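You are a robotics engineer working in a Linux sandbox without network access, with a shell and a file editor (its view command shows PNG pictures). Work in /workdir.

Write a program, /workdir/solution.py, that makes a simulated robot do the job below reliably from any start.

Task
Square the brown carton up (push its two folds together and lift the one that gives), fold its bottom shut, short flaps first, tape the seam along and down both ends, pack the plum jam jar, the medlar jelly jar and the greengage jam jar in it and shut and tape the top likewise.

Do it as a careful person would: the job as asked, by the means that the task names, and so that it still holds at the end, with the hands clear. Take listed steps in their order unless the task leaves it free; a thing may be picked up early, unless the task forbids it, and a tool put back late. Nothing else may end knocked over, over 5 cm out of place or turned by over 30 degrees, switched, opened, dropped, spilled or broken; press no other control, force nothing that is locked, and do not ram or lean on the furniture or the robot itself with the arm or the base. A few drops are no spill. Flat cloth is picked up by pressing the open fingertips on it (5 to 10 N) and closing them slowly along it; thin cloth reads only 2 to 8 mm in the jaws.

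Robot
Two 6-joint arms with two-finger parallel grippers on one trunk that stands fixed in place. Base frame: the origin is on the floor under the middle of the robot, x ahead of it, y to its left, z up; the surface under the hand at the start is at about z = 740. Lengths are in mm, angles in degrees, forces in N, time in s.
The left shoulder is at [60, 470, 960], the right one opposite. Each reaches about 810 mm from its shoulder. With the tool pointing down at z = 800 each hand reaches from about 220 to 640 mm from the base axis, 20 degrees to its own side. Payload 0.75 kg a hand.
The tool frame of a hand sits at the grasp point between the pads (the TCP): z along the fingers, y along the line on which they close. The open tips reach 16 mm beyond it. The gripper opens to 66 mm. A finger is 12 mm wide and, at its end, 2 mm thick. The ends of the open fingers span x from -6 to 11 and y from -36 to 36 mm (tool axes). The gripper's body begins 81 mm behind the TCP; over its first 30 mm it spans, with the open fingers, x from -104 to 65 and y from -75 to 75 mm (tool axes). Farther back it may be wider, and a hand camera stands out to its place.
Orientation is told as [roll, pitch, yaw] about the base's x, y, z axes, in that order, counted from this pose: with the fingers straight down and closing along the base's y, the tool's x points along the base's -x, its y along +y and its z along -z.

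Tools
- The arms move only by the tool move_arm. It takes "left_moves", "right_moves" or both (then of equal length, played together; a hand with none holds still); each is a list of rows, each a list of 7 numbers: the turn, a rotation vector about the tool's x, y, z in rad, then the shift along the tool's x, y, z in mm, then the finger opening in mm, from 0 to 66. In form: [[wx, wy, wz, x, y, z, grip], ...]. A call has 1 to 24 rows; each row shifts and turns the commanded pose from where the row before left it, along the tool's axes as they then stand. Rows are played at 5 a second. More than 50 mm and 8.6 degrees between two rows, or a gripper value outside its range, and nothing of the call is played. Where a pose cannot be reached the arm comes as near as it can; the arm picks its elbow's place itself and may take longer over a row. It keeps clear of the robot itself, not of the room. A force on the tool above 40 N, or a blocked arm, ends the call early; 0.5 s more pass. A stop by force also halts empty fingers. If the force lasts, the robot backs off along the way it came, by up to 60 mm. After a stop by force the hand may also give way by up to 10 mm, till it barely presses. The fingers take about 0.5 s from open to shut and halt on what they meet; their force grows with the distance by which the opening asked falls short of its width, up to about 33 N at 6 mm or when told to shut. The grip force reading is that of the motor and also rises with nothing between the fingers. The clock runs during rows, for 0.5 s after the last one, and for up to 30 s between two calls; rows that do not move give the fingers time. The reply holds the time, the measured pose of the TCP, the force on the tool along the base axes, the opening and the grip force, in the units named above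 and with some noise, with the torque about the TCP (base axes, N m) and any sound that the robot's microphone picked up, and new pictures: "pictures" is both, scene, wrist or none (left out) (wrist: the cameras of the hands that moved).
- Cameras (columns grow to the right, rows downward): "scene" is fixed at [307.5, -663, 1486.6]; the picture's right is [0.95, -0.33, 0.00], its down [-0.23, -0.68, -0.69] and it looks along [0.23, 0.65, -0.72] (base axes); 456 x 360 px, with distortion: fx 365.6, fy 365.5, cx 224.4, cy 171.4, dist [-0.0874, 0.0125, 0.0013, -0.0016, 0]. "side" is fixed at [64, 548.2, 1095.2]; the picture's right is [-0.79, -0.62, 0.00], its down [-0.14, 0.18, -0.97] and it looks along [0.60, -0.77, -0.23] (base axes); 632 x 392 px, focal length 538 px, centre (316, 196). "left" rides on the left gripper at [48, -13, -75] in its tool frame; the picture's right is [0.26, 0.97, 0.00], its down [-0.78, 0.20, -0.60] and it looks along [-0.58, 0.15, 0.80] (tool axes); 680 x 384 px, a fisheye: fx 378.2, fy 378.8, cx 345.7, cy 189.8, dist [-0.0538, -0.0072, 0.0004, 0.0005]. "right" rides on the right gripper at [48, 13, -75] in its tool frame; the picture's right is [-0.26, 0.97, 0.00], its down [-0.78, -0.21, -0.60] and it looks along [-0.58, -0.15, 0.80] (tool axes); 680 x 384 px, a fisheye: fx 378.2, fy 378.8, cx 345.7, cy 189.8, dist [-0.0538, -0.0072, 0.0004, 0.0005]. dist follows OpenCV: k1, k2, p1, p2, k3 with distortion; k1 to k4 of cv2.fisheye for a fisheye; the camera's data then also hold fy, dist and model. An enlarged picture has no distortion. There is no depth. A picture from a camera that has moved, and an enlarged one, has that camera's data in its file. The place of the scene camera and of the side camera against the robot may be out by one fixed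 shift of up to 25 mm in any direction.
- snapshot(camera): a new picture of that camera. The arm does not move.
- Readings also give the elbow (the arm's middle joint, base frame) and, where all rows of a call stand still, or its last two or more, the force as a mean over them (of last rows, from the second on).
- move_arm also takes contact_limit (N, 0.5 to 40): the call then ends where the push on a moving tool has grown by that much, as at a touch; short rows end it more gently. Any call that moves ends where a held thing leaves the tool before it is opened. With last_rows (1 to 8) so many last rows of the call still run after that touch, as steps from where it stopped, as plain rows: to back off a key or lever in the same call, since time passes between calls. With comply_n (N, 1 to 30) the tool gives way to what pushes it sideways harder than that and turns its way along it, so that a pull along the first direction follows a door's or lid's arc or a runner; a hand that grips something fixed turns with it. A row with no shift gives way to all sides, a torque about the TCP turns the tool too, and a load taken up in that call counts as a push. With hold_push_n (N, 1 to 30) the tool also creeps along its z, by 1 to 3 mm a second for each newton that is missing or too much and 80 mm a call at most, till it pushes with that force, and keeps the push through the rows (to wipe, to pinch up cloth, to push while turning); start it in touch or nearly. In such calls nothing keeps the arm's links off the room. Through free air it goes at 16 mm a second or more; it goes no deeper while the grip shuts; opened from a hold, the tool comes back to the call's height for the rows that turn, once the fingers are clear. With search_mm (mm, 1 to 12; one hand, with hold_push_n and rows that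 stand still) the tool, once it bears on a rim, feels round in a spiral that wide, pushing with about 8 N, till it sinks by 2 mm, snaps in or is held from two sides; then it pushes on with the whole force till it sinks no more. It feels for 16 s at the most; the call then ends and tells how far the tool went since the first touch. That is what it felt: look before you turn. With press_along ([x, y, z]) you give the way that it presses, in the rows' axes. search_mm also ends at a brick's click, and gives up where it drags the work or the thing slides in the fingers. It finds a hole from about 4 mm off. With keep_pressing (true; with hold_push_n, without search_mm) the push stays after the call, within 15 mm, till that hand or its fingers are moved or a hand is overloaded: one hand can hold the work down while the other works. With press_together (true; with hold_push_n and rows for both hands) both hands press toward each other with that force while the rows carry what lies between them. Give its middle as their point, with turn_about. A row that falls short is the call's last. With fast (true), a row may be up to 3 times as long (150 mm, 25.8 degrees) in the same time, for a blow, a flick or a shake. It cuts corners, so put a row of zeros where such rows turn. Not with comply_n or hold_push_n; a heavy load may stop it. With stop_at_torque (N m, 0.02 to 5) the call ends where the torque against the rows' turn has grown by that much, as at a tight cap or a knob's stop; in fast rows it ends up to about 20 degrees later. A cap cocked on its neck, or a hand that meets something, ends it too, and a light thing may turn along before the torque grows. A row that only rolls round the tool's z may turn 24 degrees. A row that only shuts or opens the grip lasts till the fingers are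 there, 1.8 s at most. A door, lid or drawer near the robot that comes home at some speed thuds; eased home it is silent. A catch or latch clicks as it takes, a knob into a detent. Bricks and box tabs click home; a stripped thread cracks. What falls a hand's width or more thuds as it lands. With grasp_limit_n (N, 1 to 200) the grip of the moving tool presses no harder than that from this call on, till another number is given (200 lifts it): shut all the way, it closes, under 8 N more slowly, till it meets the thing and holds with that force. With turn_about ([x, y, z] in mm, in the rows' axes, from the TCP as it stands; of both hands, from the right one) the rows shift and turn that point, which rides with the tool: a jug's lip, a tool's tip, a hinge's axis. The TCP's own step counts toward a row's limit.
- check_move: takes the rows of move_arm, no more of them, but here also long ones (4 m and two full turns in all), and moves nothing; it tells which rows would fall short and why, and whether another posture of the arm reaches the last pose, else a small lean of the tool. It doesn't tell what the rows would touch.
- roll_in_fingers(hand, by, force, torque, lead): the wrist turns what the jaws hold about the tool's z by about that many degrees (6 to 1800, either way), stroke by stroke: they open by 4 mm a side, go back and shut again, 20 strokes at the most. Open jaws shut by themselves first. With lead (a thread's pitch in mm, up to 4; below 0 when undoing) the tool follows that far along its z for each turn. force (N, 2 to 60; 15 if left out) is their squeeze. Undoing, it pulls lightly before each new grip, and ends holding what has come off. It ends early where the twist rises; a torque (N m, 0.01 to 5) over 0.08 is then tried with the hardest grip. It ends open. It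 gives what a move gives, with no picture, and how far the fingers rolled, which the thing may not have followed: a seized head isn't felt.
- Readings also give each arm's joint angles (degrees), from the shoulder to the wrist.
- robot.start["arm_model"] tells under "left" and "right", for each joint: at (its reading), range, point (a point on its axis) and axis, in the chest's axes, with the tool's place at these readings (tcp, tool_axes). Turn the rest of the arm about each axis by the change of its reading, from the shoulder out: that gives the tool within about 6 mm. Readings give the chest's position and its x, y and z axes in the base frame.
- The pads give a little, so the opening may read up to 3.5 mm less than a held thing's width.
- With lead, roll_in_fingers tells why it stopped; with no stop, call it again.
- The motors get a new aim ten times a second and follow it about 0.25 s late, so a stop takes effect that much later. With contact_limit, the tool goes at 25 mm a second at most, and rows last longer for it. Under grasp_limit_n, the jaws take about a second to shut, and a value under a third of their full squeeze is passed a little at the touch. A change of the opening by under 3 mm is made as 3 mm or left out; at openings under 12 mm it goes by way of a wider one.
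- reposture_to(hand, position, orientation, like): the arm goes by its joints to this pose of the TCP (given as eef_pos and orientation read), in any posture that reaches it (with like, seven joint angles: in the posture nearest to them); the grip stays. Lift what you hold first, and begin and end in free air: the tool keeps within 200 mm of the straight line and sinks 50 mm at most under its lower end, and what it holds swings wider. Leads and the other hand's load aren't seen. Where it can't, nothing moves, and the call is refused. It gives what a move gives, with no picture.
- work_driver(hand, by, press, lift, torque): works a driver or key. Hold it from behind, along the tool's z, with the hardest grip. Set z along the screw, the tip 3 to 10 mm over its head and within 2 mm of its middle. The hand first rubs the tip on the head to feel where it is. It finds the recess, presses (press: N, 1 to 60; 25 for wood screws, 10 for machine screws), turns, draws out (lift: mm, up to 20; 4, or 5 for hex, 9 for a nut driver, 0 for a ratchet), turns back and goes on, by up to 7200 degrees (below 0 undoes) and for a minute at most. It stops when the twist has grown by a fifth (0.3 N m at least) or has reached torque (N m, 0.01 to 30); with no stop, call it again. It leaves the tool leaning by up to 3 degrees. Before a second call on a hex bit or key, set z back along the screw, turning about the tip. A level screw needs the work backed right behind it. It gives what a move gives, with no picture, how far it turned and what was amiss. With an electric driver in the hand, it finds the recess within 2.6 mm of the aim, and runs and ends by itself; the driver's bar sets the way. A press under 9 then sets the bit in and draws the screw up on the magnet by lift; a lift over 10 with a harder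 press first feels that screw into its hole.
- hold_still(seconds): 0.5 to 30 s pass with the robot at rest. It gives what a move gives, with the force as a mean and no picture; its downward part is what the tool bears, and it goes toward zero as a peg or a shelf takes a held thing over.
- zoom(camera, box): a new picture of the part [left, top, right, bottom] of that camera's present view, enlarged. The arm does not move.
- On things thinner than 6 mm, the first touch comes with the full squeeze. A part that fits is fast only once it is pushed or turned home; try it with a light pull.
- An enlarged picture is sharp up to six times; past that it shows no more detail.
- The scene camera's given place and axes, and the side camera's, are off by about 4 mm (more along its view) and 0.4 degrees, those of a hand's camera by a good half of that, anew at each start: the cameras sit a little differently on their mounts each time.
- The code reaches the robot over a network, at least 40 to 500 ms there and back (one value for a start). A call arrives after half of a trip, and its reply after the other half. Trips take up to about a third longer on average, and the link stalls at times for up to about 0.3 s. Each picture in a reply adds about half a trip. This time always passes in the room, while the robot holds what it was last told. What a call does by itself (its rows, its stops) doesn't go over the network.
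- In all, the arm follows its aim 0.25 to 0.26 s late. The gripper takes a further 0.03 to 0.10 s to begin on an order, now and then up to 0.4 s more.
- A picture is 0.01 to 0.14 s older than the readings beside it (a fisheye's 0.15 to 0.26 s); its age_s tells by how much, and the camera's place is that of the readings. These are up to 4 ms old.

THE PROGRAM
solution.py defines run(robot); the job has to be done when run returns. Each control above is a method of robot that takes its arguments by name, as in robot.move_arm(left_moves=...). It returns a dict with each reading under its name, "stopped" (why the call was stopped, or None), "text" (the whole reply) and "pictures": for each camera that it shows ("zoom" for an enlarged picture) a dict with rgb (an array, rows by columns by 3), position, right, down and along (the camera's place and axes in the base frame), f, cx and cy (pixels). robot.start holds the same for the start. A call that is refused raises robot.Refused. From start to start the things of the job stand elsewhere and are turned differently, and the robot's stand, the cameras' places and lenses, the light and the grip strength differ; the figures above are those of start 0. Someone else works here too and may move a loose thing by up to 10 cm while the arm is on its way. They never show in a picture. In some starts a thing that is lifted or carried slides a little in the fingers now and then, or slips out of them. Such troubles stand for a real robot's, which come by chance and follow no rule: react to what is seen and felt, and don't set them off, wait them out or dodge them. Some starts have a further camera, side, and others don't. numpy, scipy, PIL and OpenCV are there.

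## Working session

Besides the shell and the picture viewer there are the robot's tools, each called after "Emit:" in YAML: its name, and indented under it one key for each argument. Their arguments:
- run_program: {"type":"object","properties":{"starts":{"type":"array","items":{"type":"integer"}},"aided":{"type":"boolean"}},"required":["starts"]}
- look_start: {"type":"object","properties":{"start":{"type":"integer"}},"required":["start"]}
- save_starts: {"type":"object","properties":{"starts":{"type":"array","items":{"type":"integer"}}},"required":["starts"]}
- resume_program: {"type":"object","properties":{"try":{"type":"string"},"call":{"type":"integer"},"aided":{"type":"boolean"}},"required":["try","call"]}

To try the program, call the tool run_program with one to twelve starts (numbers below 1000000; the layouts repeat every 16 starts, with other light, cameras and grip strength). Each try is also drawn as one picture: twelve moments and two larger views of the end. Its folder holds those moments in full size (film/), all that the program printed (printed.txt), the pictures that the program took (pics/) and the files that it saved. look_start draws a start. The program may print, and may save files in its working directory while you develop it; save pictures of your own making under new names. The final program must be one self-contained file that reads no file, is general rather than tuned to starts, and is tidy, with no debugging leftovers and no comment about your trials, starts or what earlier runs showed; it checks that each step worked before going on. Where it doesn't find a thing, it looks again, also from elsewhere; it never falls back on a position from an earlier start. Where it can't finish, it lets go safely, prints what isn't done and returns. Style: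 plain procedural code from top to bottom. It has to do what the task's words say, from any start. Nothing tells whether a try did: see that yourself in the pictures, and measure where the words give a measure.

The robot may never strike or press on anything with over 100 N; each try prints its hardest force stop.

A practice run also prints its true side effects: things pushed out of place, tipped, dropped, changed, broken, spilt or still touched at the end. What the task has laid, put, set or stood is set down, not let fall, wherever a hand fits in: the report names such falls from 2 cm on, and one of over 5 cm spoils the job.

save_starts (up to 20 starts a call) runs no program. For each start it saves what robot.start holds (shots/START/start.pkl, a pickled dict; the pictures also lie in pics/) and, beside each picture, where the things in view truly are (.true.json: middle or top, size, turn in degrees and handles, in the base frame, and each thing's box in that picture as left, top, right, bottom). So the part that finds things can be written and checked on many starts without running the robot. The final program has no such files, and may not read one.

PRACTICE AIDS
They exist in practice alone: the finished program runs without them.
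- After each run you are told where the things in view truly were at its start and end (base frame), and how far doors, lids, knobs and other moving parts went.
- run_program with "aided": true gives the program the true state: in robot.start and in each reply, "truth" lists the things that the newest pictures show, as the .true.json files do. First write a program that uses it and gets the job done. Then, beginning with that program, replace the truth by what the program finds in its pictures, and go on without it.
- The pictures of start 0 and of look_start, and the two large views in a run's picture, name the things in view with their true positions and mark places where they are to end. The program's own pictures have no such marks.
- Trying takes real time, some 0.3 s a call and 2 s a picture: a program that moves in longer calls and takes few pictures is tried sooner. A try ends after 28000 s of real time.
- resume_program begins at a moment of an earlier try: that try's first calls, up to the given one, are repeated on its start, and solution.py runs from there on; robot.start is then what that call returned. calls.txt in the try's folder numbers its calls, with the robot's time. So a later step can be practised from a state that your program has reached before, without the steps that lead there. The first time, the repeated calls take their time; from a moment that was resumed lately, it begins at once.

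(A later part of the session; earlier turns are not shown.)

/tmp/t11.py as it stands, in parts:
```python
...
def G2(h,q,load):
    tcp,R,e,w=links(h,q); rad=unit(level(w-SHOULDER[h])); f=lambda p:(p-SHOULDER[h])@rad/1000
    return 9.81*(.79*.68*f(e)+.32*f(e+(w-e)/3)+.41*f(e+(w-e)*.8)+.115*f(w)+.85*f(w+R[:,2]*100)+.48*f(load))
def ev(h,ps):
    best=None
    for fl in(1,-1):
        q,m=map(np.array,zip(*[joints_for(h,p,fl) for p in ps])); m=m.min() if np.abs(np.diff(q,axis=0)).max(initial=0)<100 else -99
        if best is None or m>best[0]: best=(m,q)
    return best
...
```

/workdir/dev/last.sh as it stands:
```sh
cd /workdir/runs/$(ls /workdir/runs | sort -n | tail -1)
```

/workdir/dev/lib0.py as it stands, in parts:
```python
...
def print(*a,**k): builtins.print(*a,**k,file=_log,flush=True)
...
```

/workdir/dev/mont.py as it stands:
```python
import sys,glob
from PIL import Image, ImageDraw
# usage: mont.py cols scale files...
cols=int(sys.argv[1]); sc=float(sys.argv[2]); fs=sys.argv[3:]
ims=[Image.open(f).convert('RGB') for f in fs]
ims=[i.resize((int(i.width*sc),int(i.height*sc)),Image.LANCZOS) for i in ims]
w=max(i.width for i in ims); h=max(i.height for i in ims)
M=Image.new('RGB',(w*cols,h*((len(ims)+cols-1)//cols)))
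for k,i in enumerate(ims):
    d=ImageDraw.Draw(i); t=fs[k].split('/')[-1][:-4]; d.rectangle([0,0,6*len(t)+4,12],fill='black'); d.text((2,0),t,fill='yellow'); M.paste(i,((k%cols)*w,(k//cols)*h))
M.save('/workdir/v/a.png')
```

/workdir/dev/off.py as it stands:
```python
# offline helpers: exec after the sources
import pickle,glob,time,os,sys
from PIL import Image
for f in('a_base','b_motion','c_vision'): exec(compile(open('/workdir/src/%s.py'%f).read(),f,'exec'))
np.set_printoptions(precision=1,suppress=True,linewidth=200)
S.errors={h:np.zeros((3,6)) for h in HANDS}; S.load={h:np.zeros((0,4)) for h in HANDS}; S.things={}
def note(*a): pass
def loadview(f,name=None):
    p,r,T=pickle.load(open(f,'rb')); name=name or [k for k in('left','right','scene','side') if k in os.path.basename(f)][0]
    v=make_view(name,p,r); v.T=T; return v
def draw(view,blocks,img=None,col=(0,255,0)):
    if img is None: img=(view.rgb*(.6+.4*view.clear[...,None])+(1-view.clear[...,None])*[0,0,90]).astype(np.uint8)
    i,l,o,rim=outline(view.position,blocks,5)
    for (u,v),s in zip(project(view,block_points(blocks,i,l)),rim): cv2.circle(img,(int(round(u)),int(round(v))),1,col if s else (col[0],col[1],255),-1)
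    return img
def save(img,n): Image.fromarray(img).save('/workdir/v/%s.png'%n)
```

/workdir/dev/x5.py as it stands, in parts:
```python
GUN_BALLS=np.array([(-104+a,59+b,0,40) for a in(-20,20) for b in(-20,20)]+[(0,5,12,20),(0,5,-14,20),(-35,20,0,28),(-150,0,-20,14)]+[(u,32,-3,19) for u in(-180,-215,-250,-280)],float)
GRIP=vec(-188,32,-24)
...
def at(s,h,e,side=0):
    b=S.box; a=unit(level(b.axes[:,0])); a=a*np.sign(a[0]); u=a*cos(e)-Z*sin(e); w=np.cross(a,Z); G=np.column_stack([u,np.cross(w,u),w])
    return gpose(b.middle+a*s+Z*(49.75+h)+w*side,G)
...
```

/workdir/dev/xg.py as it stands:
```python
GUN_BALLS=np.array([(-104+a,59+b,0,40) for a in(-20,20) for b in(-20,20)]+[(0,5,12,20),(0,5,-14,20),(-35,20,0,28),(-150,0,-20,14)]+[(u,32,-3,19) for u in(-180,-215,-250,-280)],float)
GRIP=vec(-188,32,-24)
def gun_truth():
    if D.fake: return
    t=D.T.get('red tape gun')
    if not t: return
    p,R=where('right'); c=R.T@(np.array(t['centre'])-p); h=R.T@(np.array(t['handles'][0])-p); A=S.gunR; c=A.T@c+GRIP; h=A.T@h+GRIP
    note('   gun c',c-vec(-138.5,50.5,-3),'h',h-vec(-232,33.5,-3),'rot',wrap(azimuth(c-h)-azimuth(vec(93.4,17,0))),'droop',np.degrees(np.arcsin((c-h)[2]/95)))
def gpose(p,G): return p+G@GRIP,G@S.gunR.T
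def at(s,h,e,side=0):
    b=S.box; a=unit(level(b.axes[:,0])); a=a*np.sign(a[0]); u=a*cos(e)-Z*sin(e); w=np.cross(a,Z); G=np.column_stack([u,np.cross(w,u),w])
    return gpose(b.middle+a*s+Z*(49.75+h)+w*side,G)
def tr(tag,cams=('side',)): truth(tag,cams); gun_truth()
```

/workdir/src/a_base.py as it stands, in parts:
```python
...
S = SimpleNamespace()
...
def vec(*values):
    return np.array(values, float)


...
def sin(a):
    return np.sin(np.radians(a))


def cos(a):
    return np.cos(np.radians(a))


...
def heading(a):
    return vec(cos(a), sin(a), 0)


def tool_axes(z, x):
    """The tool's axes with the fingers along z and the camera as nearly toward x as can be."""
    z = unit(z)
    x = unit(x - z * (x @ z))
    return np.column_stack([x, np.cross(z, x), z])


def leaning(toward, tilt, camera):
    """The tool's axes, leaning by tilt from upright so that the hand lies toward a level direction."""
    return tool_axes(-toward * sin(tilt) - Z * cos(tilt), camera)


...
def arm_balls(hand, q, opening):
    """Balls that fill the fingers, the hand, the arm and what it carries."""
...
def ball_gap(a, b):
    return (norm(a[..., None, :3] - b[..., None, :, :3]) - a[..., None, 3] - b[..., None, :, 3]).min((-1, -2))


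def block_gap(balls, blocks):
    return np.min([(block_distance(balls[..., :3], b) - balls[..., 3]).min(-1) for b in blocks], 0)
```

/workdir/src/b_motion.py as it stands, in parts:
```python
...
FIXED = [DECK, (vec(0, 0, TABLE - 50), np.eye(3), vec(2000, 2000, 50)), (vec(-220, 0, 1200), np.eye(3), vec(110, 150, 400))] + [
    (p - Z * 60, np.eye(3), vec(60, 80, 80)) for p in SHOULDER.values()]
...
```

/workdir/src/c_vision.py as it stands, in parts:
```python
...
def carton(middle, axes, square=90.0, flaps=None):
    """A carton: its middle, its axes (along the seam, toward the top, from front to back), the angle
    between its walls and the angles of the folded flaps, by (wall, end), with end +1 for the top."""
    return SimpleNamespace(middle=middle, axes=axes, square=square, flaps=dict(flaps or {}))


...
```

Emit:
resume_program:
  try: "038_start4"
  call: 205
  aided: true

```text
start 4: the program ran to its end; ended at 401 s after 29 calls; force stops 0; side effects: jam tape gun is still touched; picture: runs/040_start4/film.png
truly, at the start (base frame, mm): brown carton middle [395.0, 4.0, 742.0], turned -79.0 degrees; plum jam jar middle [576.0, 185.0, 772.0], turned -12.0 degrees; brown carton inside top [353.0, -4.0, 813.0], turned -79.0 degrees; medlar jelly jar middle [343.0, 278.0, 772.0], turned -140.0 degrees; greengage jam jar middle [433.0, 246.0, 772.0], turned 154.0 degrees; brown carton left bottom flap middle [310.0, 18.0, 748.0], turned to 0.0 degrees (shut 90.0, open 0.0); brown carton front bottom flap middle [312.0, -12.0, 742.0], turned to 0.0 degrees (shut 90.0, open 0.0); brown carton left wall middle [389.0, 33.0, 748.0], turned to 2.0 degrees (shut 90.0, open 0.0); brown carton back bottom flap middle [339.0, -149.0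, 751.0], turned to 0.0 degrees (shut 90.0, open 0.0); brown carton back wall middle [421.0, -134.0, 751.0], turned to 178.0 degrees (shut 90.0, open 0.0); brown carton left top flap middle [467.0, 49.0, 748.0], turned to 0.0 degrees (shut 90.0, open 0.0); brown carton front top flap middle [477.0, 20.0, 742.0], turned to 0.0 degrees (shut 90.0, open 0.0); brown carton right bottom flap middle [348.0, -178.0, 744.0], turned to -0.0 degrees (shut 90.0, open 0.0); brown carton right wall middle [427.0, -163.0, 744.0], turned to 2.0 degrees (shut 90.0, open 0.0); brown carton back top flap middle [503.0, -118.0, 751.0], turned to 0.0 degrees (shut 90.0, open 0.0); brown carton right top flap middle [505.0, -148.0, 744.0], turned to -0.0 degrees (shut 90.0, open 0.0)
truly, at the end (base frame, mm): brown carton middle [369.0, -106.0, 859.0], turned 3.0 degrees; plum jam jar middle [588.0, 198.0, 772.0], turned -12.0 degrees; medlar jelly jar middle [343.0, 278.0, 772.0], turned -140.0 degrees; greengage jam jar middle [422.0, 259.0, 772.0], turned 161.0 degrees; red tape gun middle [442.0, -484.0, 974.0], turned 6.0 degrees; brown carton back bottom flap middle [369.0, 11.0, 930.0], turned to 50.3 degrees (shut 90.0, open 0.0); brown carton right bottom flap middle [434.0, -29.0, 904.0], turned to 88.6 degrees (shut 90.0, open 0.0); brown carton front bottom flap middle [367.0, -77.0, 929.0], turned to 53.1 degrees (shut 90.0, open 0.0); brown carton back wall middle [368.0, 38.0, 859.0], turned to 92.8 degrees (shut 90.0, open 0.0); brown carton left bottom flap middle [302.0, -39.0, 904.0], turned to 88.7 degrees (shut 90.0, open 0.0); brown carton right wall middle [470.0, -29.0, 859.0], turned to 87.2 degrees (shut 90.0, open 0.0); brown carton left wall middle [267.0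, -39.0, 859.0], turned to 87.2 degrees (shut 90.0, open 0.0); brown carton back top flap middle [368.0, 38.0, 775.0], turned to 0.2 degrees (shut 90.0, open 0.0); brown carton right top flap middle [470.0, -29.0, 779.0], turned to 0.0 degrees (shut 90.0, open 0.0); brown carton left top flap middle [267.0, -39.0, 779.0], turned to -0.0 degrees (shut 90.0, open 0.0); brown carton front top flap middle [369.0, -105.0, 775.0], turned to 1.4 degrees (shut 90.0, open 0.0)
truly, parts that move: brown carton left bottom flap turns from 90 (shut) to 0 (open) degrees: 0 at the start, 0 to 88.7 on the way, 88.7 at the end; brown carton front bottom flap turns from 90 (shut) to 0 (open) degrees: 0 at the start, 0 to 53.1 on the way, 53.1 at the end; brown carton left wall turns from 90 (shut) to 0 (open) degrees: 2 at the start, 2 to 87.2 on the way, 87.2 at the end; brown carton back bottom flap turns from 90 (shut) to 0 (open) degrees: 0 at the start, 0 to 50.3 on the way, 50.3 at the end; brown carton back wall turns from 90 (shut) to 0 (open) degrees: 178 at the start, 92.8 to 178 on the way, 92.8 at the end; brown carton left top flap turns from 90 (shut) to 0 (open) degrees: 0 at the start, 0 to 0 on the way, -0 at the end; brown carton front top flap turns from 90 (shut) to 0 (open) degrees: 0 at the start, 0 to 1.4 on the way, 1.4 at the end; brown carton right bottom flap turns from 90 (shut) to 0 (open) degrees: -0 at the start, -0 to 88.6 on the way, 88.6 at the end
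```

```bash
. /workdir/dev/last.sh; pwd; cat log.txt | sed 's/C (.*rb:89//'; ls *.png | tr '\n' ' '; python3 ../../dev/mont.py 3 .7 *_z.png 02_grip.png 08_tilt.png 11_tilt.png; python3 -c "
import pickle;r=pickle.load(open('/workdir/shots/0/start.pkl','rb'));m=r['arm_model']['right'];print([j['range'] for j in (m['joints'] if 'joints' in m else m)])"
```

```text
/workdir/runs/040_start4
posture right 24 0 (-0.18 9 122 3 47 173)
(-0.36 -0.29 -0.75)
grip  L (-1 -1 7) (0 -0 -1) 0 R (-0 -2 -0) (-0 0 8) 22
   gun c (6.1 -1.1 0.34) h (6.3 -1.6 0.17) rot 0.3 droop 0.1
lift  L (-1 -1 7) (1 -0 -0) 0 R (-4 -1 -5) (-1 0 -7) 22
   gun c (10 -2 -6.7) h (11.3 -1 9.5) rot -0.48 droop -9.8
lift  L (-1 -1 8) (1 -1 1) 0 R (-3 -1 -4) (0 0 -6) 22
   gun c (11.6 -1.7 -24) h (25 -0.59 25) rot 0.86 droop -31
lift  L (-1 -1 8) (2 -1 1) 0 R (-4 -0 -6) (1 0 -7) 22
   gun c (9.4 -1 -34) h (38 -1.6 34) rot 4.8 droop -46
lift  L (-1 -1 8) (-0 -1 -0) 0 R (-2 -0 -5) (2 0 -7) 22
   gun c (8.7 0.46 -35) h (38 -0.54 33) rot 5.4 droop -46
tilt  L (-1 -1 9) (1 -1 -0) 0 R (-4 0 -6) (6 1 -3) 22
   gun c (8.6 -1.5 -38) h (37 -0.98 29) rot 3.9 droop -45
tilt  L (-1 -1 9) (0 -2 -1) 0 R (-3 1 -6) (5 -0 -3) 22
   gun c (7.4 -1.3 -40) h (36 -0.31 27) rot 3.5 droop -45
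pry  L (-1 -1 9) (-0 0 -1) 0 R (-1 1 -5) (-1 2 -3) 22
   gun c (7 -2.5 -40) h (35 -0.75 27) rot 2.8 droop -45
01_grip.png 02_grip.png 03_lift.png 04_lift.png 05_lift.png 06_lift.png 07_tilt.png 08_tilt.png 09_z.png 10_tilt.png 11_tilt.png 12_z.png 13_pry.png 14_pry.png 15_z.png film.png Traceback (most recent call last):
  File "<string>", line 2, in <module>
    import pickle;r=pickle.load(open('/workdir/shots/0/start.pkl','rb'));m=r['arm_model']['right'];print([j['range'] for j in (m['joints'] if 'joints' in m else m)])
                                                                                                          ~^^^^^^^^^
TypeError: string indices must be integers, not 'str'
```

View /workdir/v/a.png

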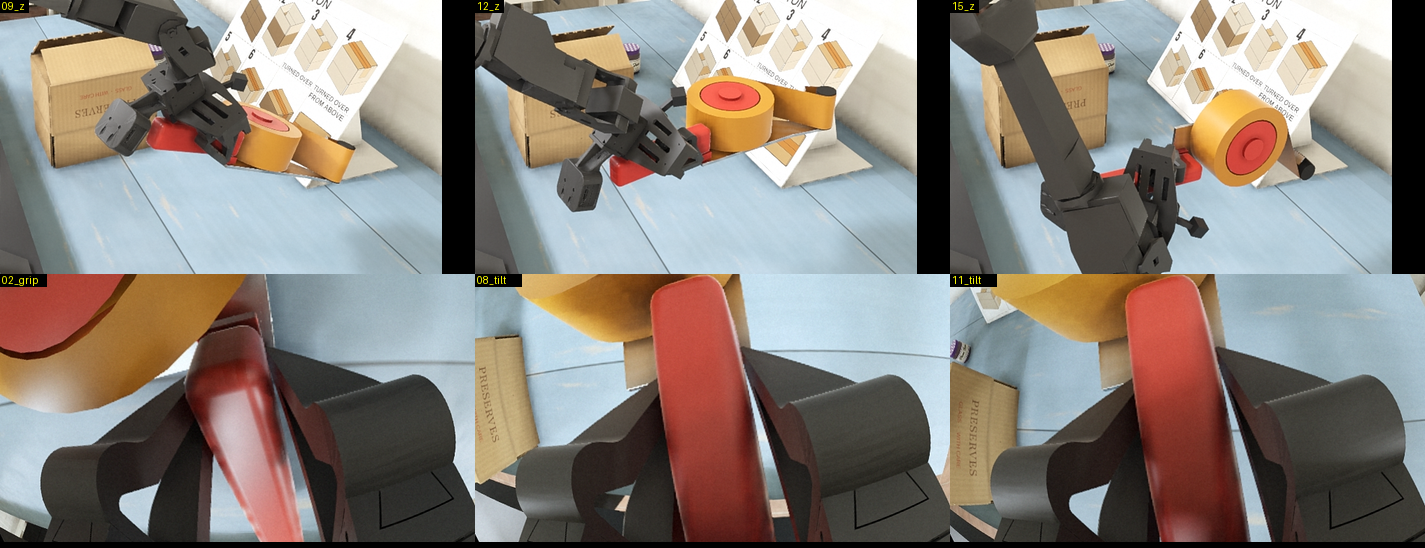

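```bash
cd /workdir; python3 -c "
import pickle;r=pickle.load(open('/workdir/shots/0/start.pkl','rb'));m=r['arm_model']['right'];print({k:(v if k in('range',) else type(v)) for k,v in m.items()})"
```

```text
{'at': <class 'list'>, 'range': [[-175.0, 175.0], [-104.0, 70.0], [0.0, 0.0], [2.0, 178.0], [-175.0, 175.0], [-105.0, 126.0], [-175.0, 175.0]], 'point': <class 'list'>, 'axis': <class 'list'>, 'slides': <class 'list'>, 'tcp': <class 'list'>, 'tool_axes': <class 'list'>}
```

```bash
cd /workdir
cat > /tmp/t14.py <<'E'
exec(open('/tmp/t11.py').read().split('for zc in')[0])
S.gunR=tool_axes(-Z*cos(45)+X*sin(45),X).T; GRIP=vec(-181,32,-23)
LOAD=np.c_[(GUN_BALLS[:,:3]-GRIP)@S.gunR.T,GUN_BALLS[:,3]]
for zc in(859,790):
 for x0 in(340,420):
  for ya in(-15,-25,-35):
   for y0 in(-100,-50):
    a=heading(ya); S.box=b=carton(vec(x0,y0,zc),np.column_stack([a,Z,np.cross(a,Z)])); o=heading(ya+90); top=b.middle+Z*47
    path=[(135,-45,90),(115,12,90),(20,12,85),(-20,12,75),(-60,12,65),(-90,12,55),(-115,12,45),(-115,-45,40),(-115,-45,55),(-115,-45,70)]
    m,q=ev('right',[at(*p) for p in path]); G=[G2('right',k,at(*p)[0]+at(*p)[1]@((vec(-115,50,0)-GRIP)@S.gunR.T)) for k,p in zip(q,path)]
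    S.load['right']=LOAD; B=arm_balls('right',q,22); S.load['right']=LOAD[:0]
    mA,qA=max((ev('left',[(top-a*55+Z*z,leaning(-a,35,s*a)) for z in(0,60)]) for s in(1,-1)),key=lambda r:r[0])
    mB,qB=ev('left',[(top+a*30+o*48+Z*z,leaning(Y,40,-Y)) for z in(0,60)])
    mH,qH=ev('right',[(top-o*22+Z*z,leaning(-o,15,o)) for z in(-15,60)])
    ms=[ev(h,[(top+d*r+Z*z,leaning(e,42,-e)) for r,z in((L+25,70),(L-50,-5))])[0] for h,d,L,e in(('left',-a,100,-a),('right',a,100,heading(-85)),('left',o,70,Y),('right',-o,70,-o))]
    print(zc,x0,ya,y0,'gun %.0f q5 %.0f dq %.0f G %.1f %.1f fix %.0f'%(m,abs(q[:,4]).min(),abs(np.diff(q,axis=0)).max(),G[0],max(G[3:]),block_gap(B,[FIXED[0]]+FIXED[2:]).min()),'A %.0f gap %.0f'%(mA,ball_gap(B[:3],arm_balls('left',qA[0],28)).min()),'B %.0f gap %.0f'%(mB,ball_gap(B[3:],arm_balls('left',qB[0],0)).min()),'H %.0f'%mH,'push',np.round(ms))
E
python3 /tmp/t14.py
```

```text
859 340 -15 -100 gun 31 q5 34 dq 31 G 10.5 7.6 fix 32 A 29 gap 57 B 35 gap 18 H 24 push [29. 45. 35. 22.]
859 340 -15 -50 gun 33 q5 36 dq 28 G 11.3 8.8 fix 32 A 39 gap 57 B 39 gap 18 H 19 push [39. 43. 33. 19.]
859 340 -25 -100 gun 39 q5 42 dq 27 G 9.7 8.9 fix 35 A 35 gap 57 B 33 gap 19 H 11 push [35. 46. 35. 12.]
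859 340 -25 -50 gun 41 q5 44 dq 25 G 10.4 10.2 fix 35 A 44 gap 57 B 40 gap 19 H 6 push [41. 43. 33. 10.]
859 340 -35 -100 gun 40 q5 43 dq 26 G 8.9 10.2 fix 42 A 39 gap 57 B 30 gap 14 H -2 push [36. 46. 35.  4.]
859 340 -35 -50 gun 33 q5 41 dq 24 G 9.6 11.5 fix 28 A 37 gap 26 B 38 gap 14 H -3 push [31. 43. 34.  1.]
859 420 -15 -100 gun 16 q5 29 dq 42 G 12.4 8.6 fix 31 A 22 gap 57 B 21 gap 18 H 32 push [25. 32. 25. 30.]
859 420 -15 -50 gun -9 q5 31 dq 46 G 13.1 9.6 fix 21 A 35 gap 57 B 30 gap 18 H 26 push [35. 27. 33. 28.]
859 420 -25 -100 gun 32 q5 35 dq 28 G 11.6 9.0 fix 42 A 30 gap 57 B 13 gap 19 H 20 push [31. 36. 25. 20.]
859 420 -25 -50 gun 23 q5 39 dq 26 G 12.2 10.2 fix 35 A 39 gap 57 B 28 gap 19 H 14 push [37. 31. 33. 19.]
859 420 -35 -100 gun 41 q5 44 dq 24 G 10.7 10.3 fix 44 A 34 gap 57 B 1 gap 14 H 7 push [33. 40. 24. 11.]
859 420 -35 -50 gun 34 q5 48 dq 22 G 11.3 11.6 fix 30 A 36 gap 26 B 26 gap 14 H 2 push [27. 36. 32. 11.]
790 340 -15 -100 gun 20 q5 23 dq 44 G 10.6 7.9 fix -3 A 24 gap 57 B 29 gap 18 H 26 push [24. 40. 28. 19.]
790 340 -15 -50 gun 23 q5 26 dq 37 G 11.3 9.1 fix -3 A 33 gap 57 B 32 gap 18 H 21 push [32. 38. 27. 15.]
790 340 -25 -100 gun 26 q5 29 dq 36 G 9.8 9.2 fix 5 A 30 gap 57 B 27 gap 19 H 12 push [29. 40. 28. 11.]
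790 340 -25 -50 gun 29 q5 32 dq 33 G 10.5 10.4 fix 5 A 37 gap 26 B 33 gap 19 H 7 push [35. 38. 27.  6.]
790 340 -35 -100 gun 28 q5 31 dq 34 G 9.0 10.4 fix 11 A 34 gap 57 B 25 gap 14 H -2 push [ 29.  40.  29. -99.]
790 340 -35 -50 gun 27 q5 30 dq 32 G 9.7 11.6 fix 11 A 28 gap 26 B 32 gap 14 H -3 push [ 25.  37.  28. -99.]
790 420 -15 -100 gun 13 q5 16 dq 51 G 12.4 8.7 fix 31 A 20 gap 57 B 17 gap 18 H 34 push [20. 29. 20. 25.]
790 420 -15 -50 gun 17 q5 20 dq 42 G 13.1 9.7 fix 24 A 29 gap 57 B 25 gap 18 H 28 push [29. 24. 27. 22.]
790 420 -25 -100 gun 22 q5 25 dq 37 G 11.6 9.3 fix 40 A 25 gap 57 B 15 gap 19 H 21 push [25. 32. 19. 15.]
790 420 -25 -50 gun 26 q5 29 dq 31 G 12.2 10.5 fix 34 A 33 gap 57 B 23 gap 19 H 16 push [31. 28. 27. 12.]
790 420 -35 -100 gun 29 q5 32 dq 32 G 10.8 10.5 fix 36 A 29 gap 57 B 12 gap 14 H 8 push [26. 35. 19.  6.]
790 420 -35 -50 gun 30 q5 36 dq 28 G 11.4 11.7 fix 24 A 27 gap 26 B 21 gap 14 H 2 push [20. 32. 26.  3.]
```

```bash
cd /workdir; ls; ls dev src runs | head -120
```

```text
dev
pics
runs
shots
solution.py
src
start0
v
dev:
e1.py
e10.py
e11.py
e12.py
e13.py
e14.py
e15.py
e16.py
e17.py
e2.py
e3.py
e4.py
e5.py
e6.py
e6b.py
e7.py
e8.py
e9.py
fake.py
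h.py
last.sh
lib0.py
mk.py
mont.py
off.py
ortho.py
show.sh
vis.py
x1.py
x2.py
x3.py
x4.py
x5.py
xg.py

runs:
002_start12
003_start12
004_start12
005_start2
006_start2
007_start2
008_start2
009_start15
010_start15
011_start4
012_start4
013_start4
014_start4
015_start4
016_start4
017_start4
018_start4
019_start4
020_start4
021_start4
022_start4
023_start4
024_start4
025_start4
026_start4
027_start4
028_start4
029_start4
030_start4
031_start4
032_start4
033_start4
034_start4
034_start6
035_start4
036_start4
037_start4
038_start4
039_start4
040_start4

src:
a_base.py
b_motion.py
c_vision.py
d_looking.py
```

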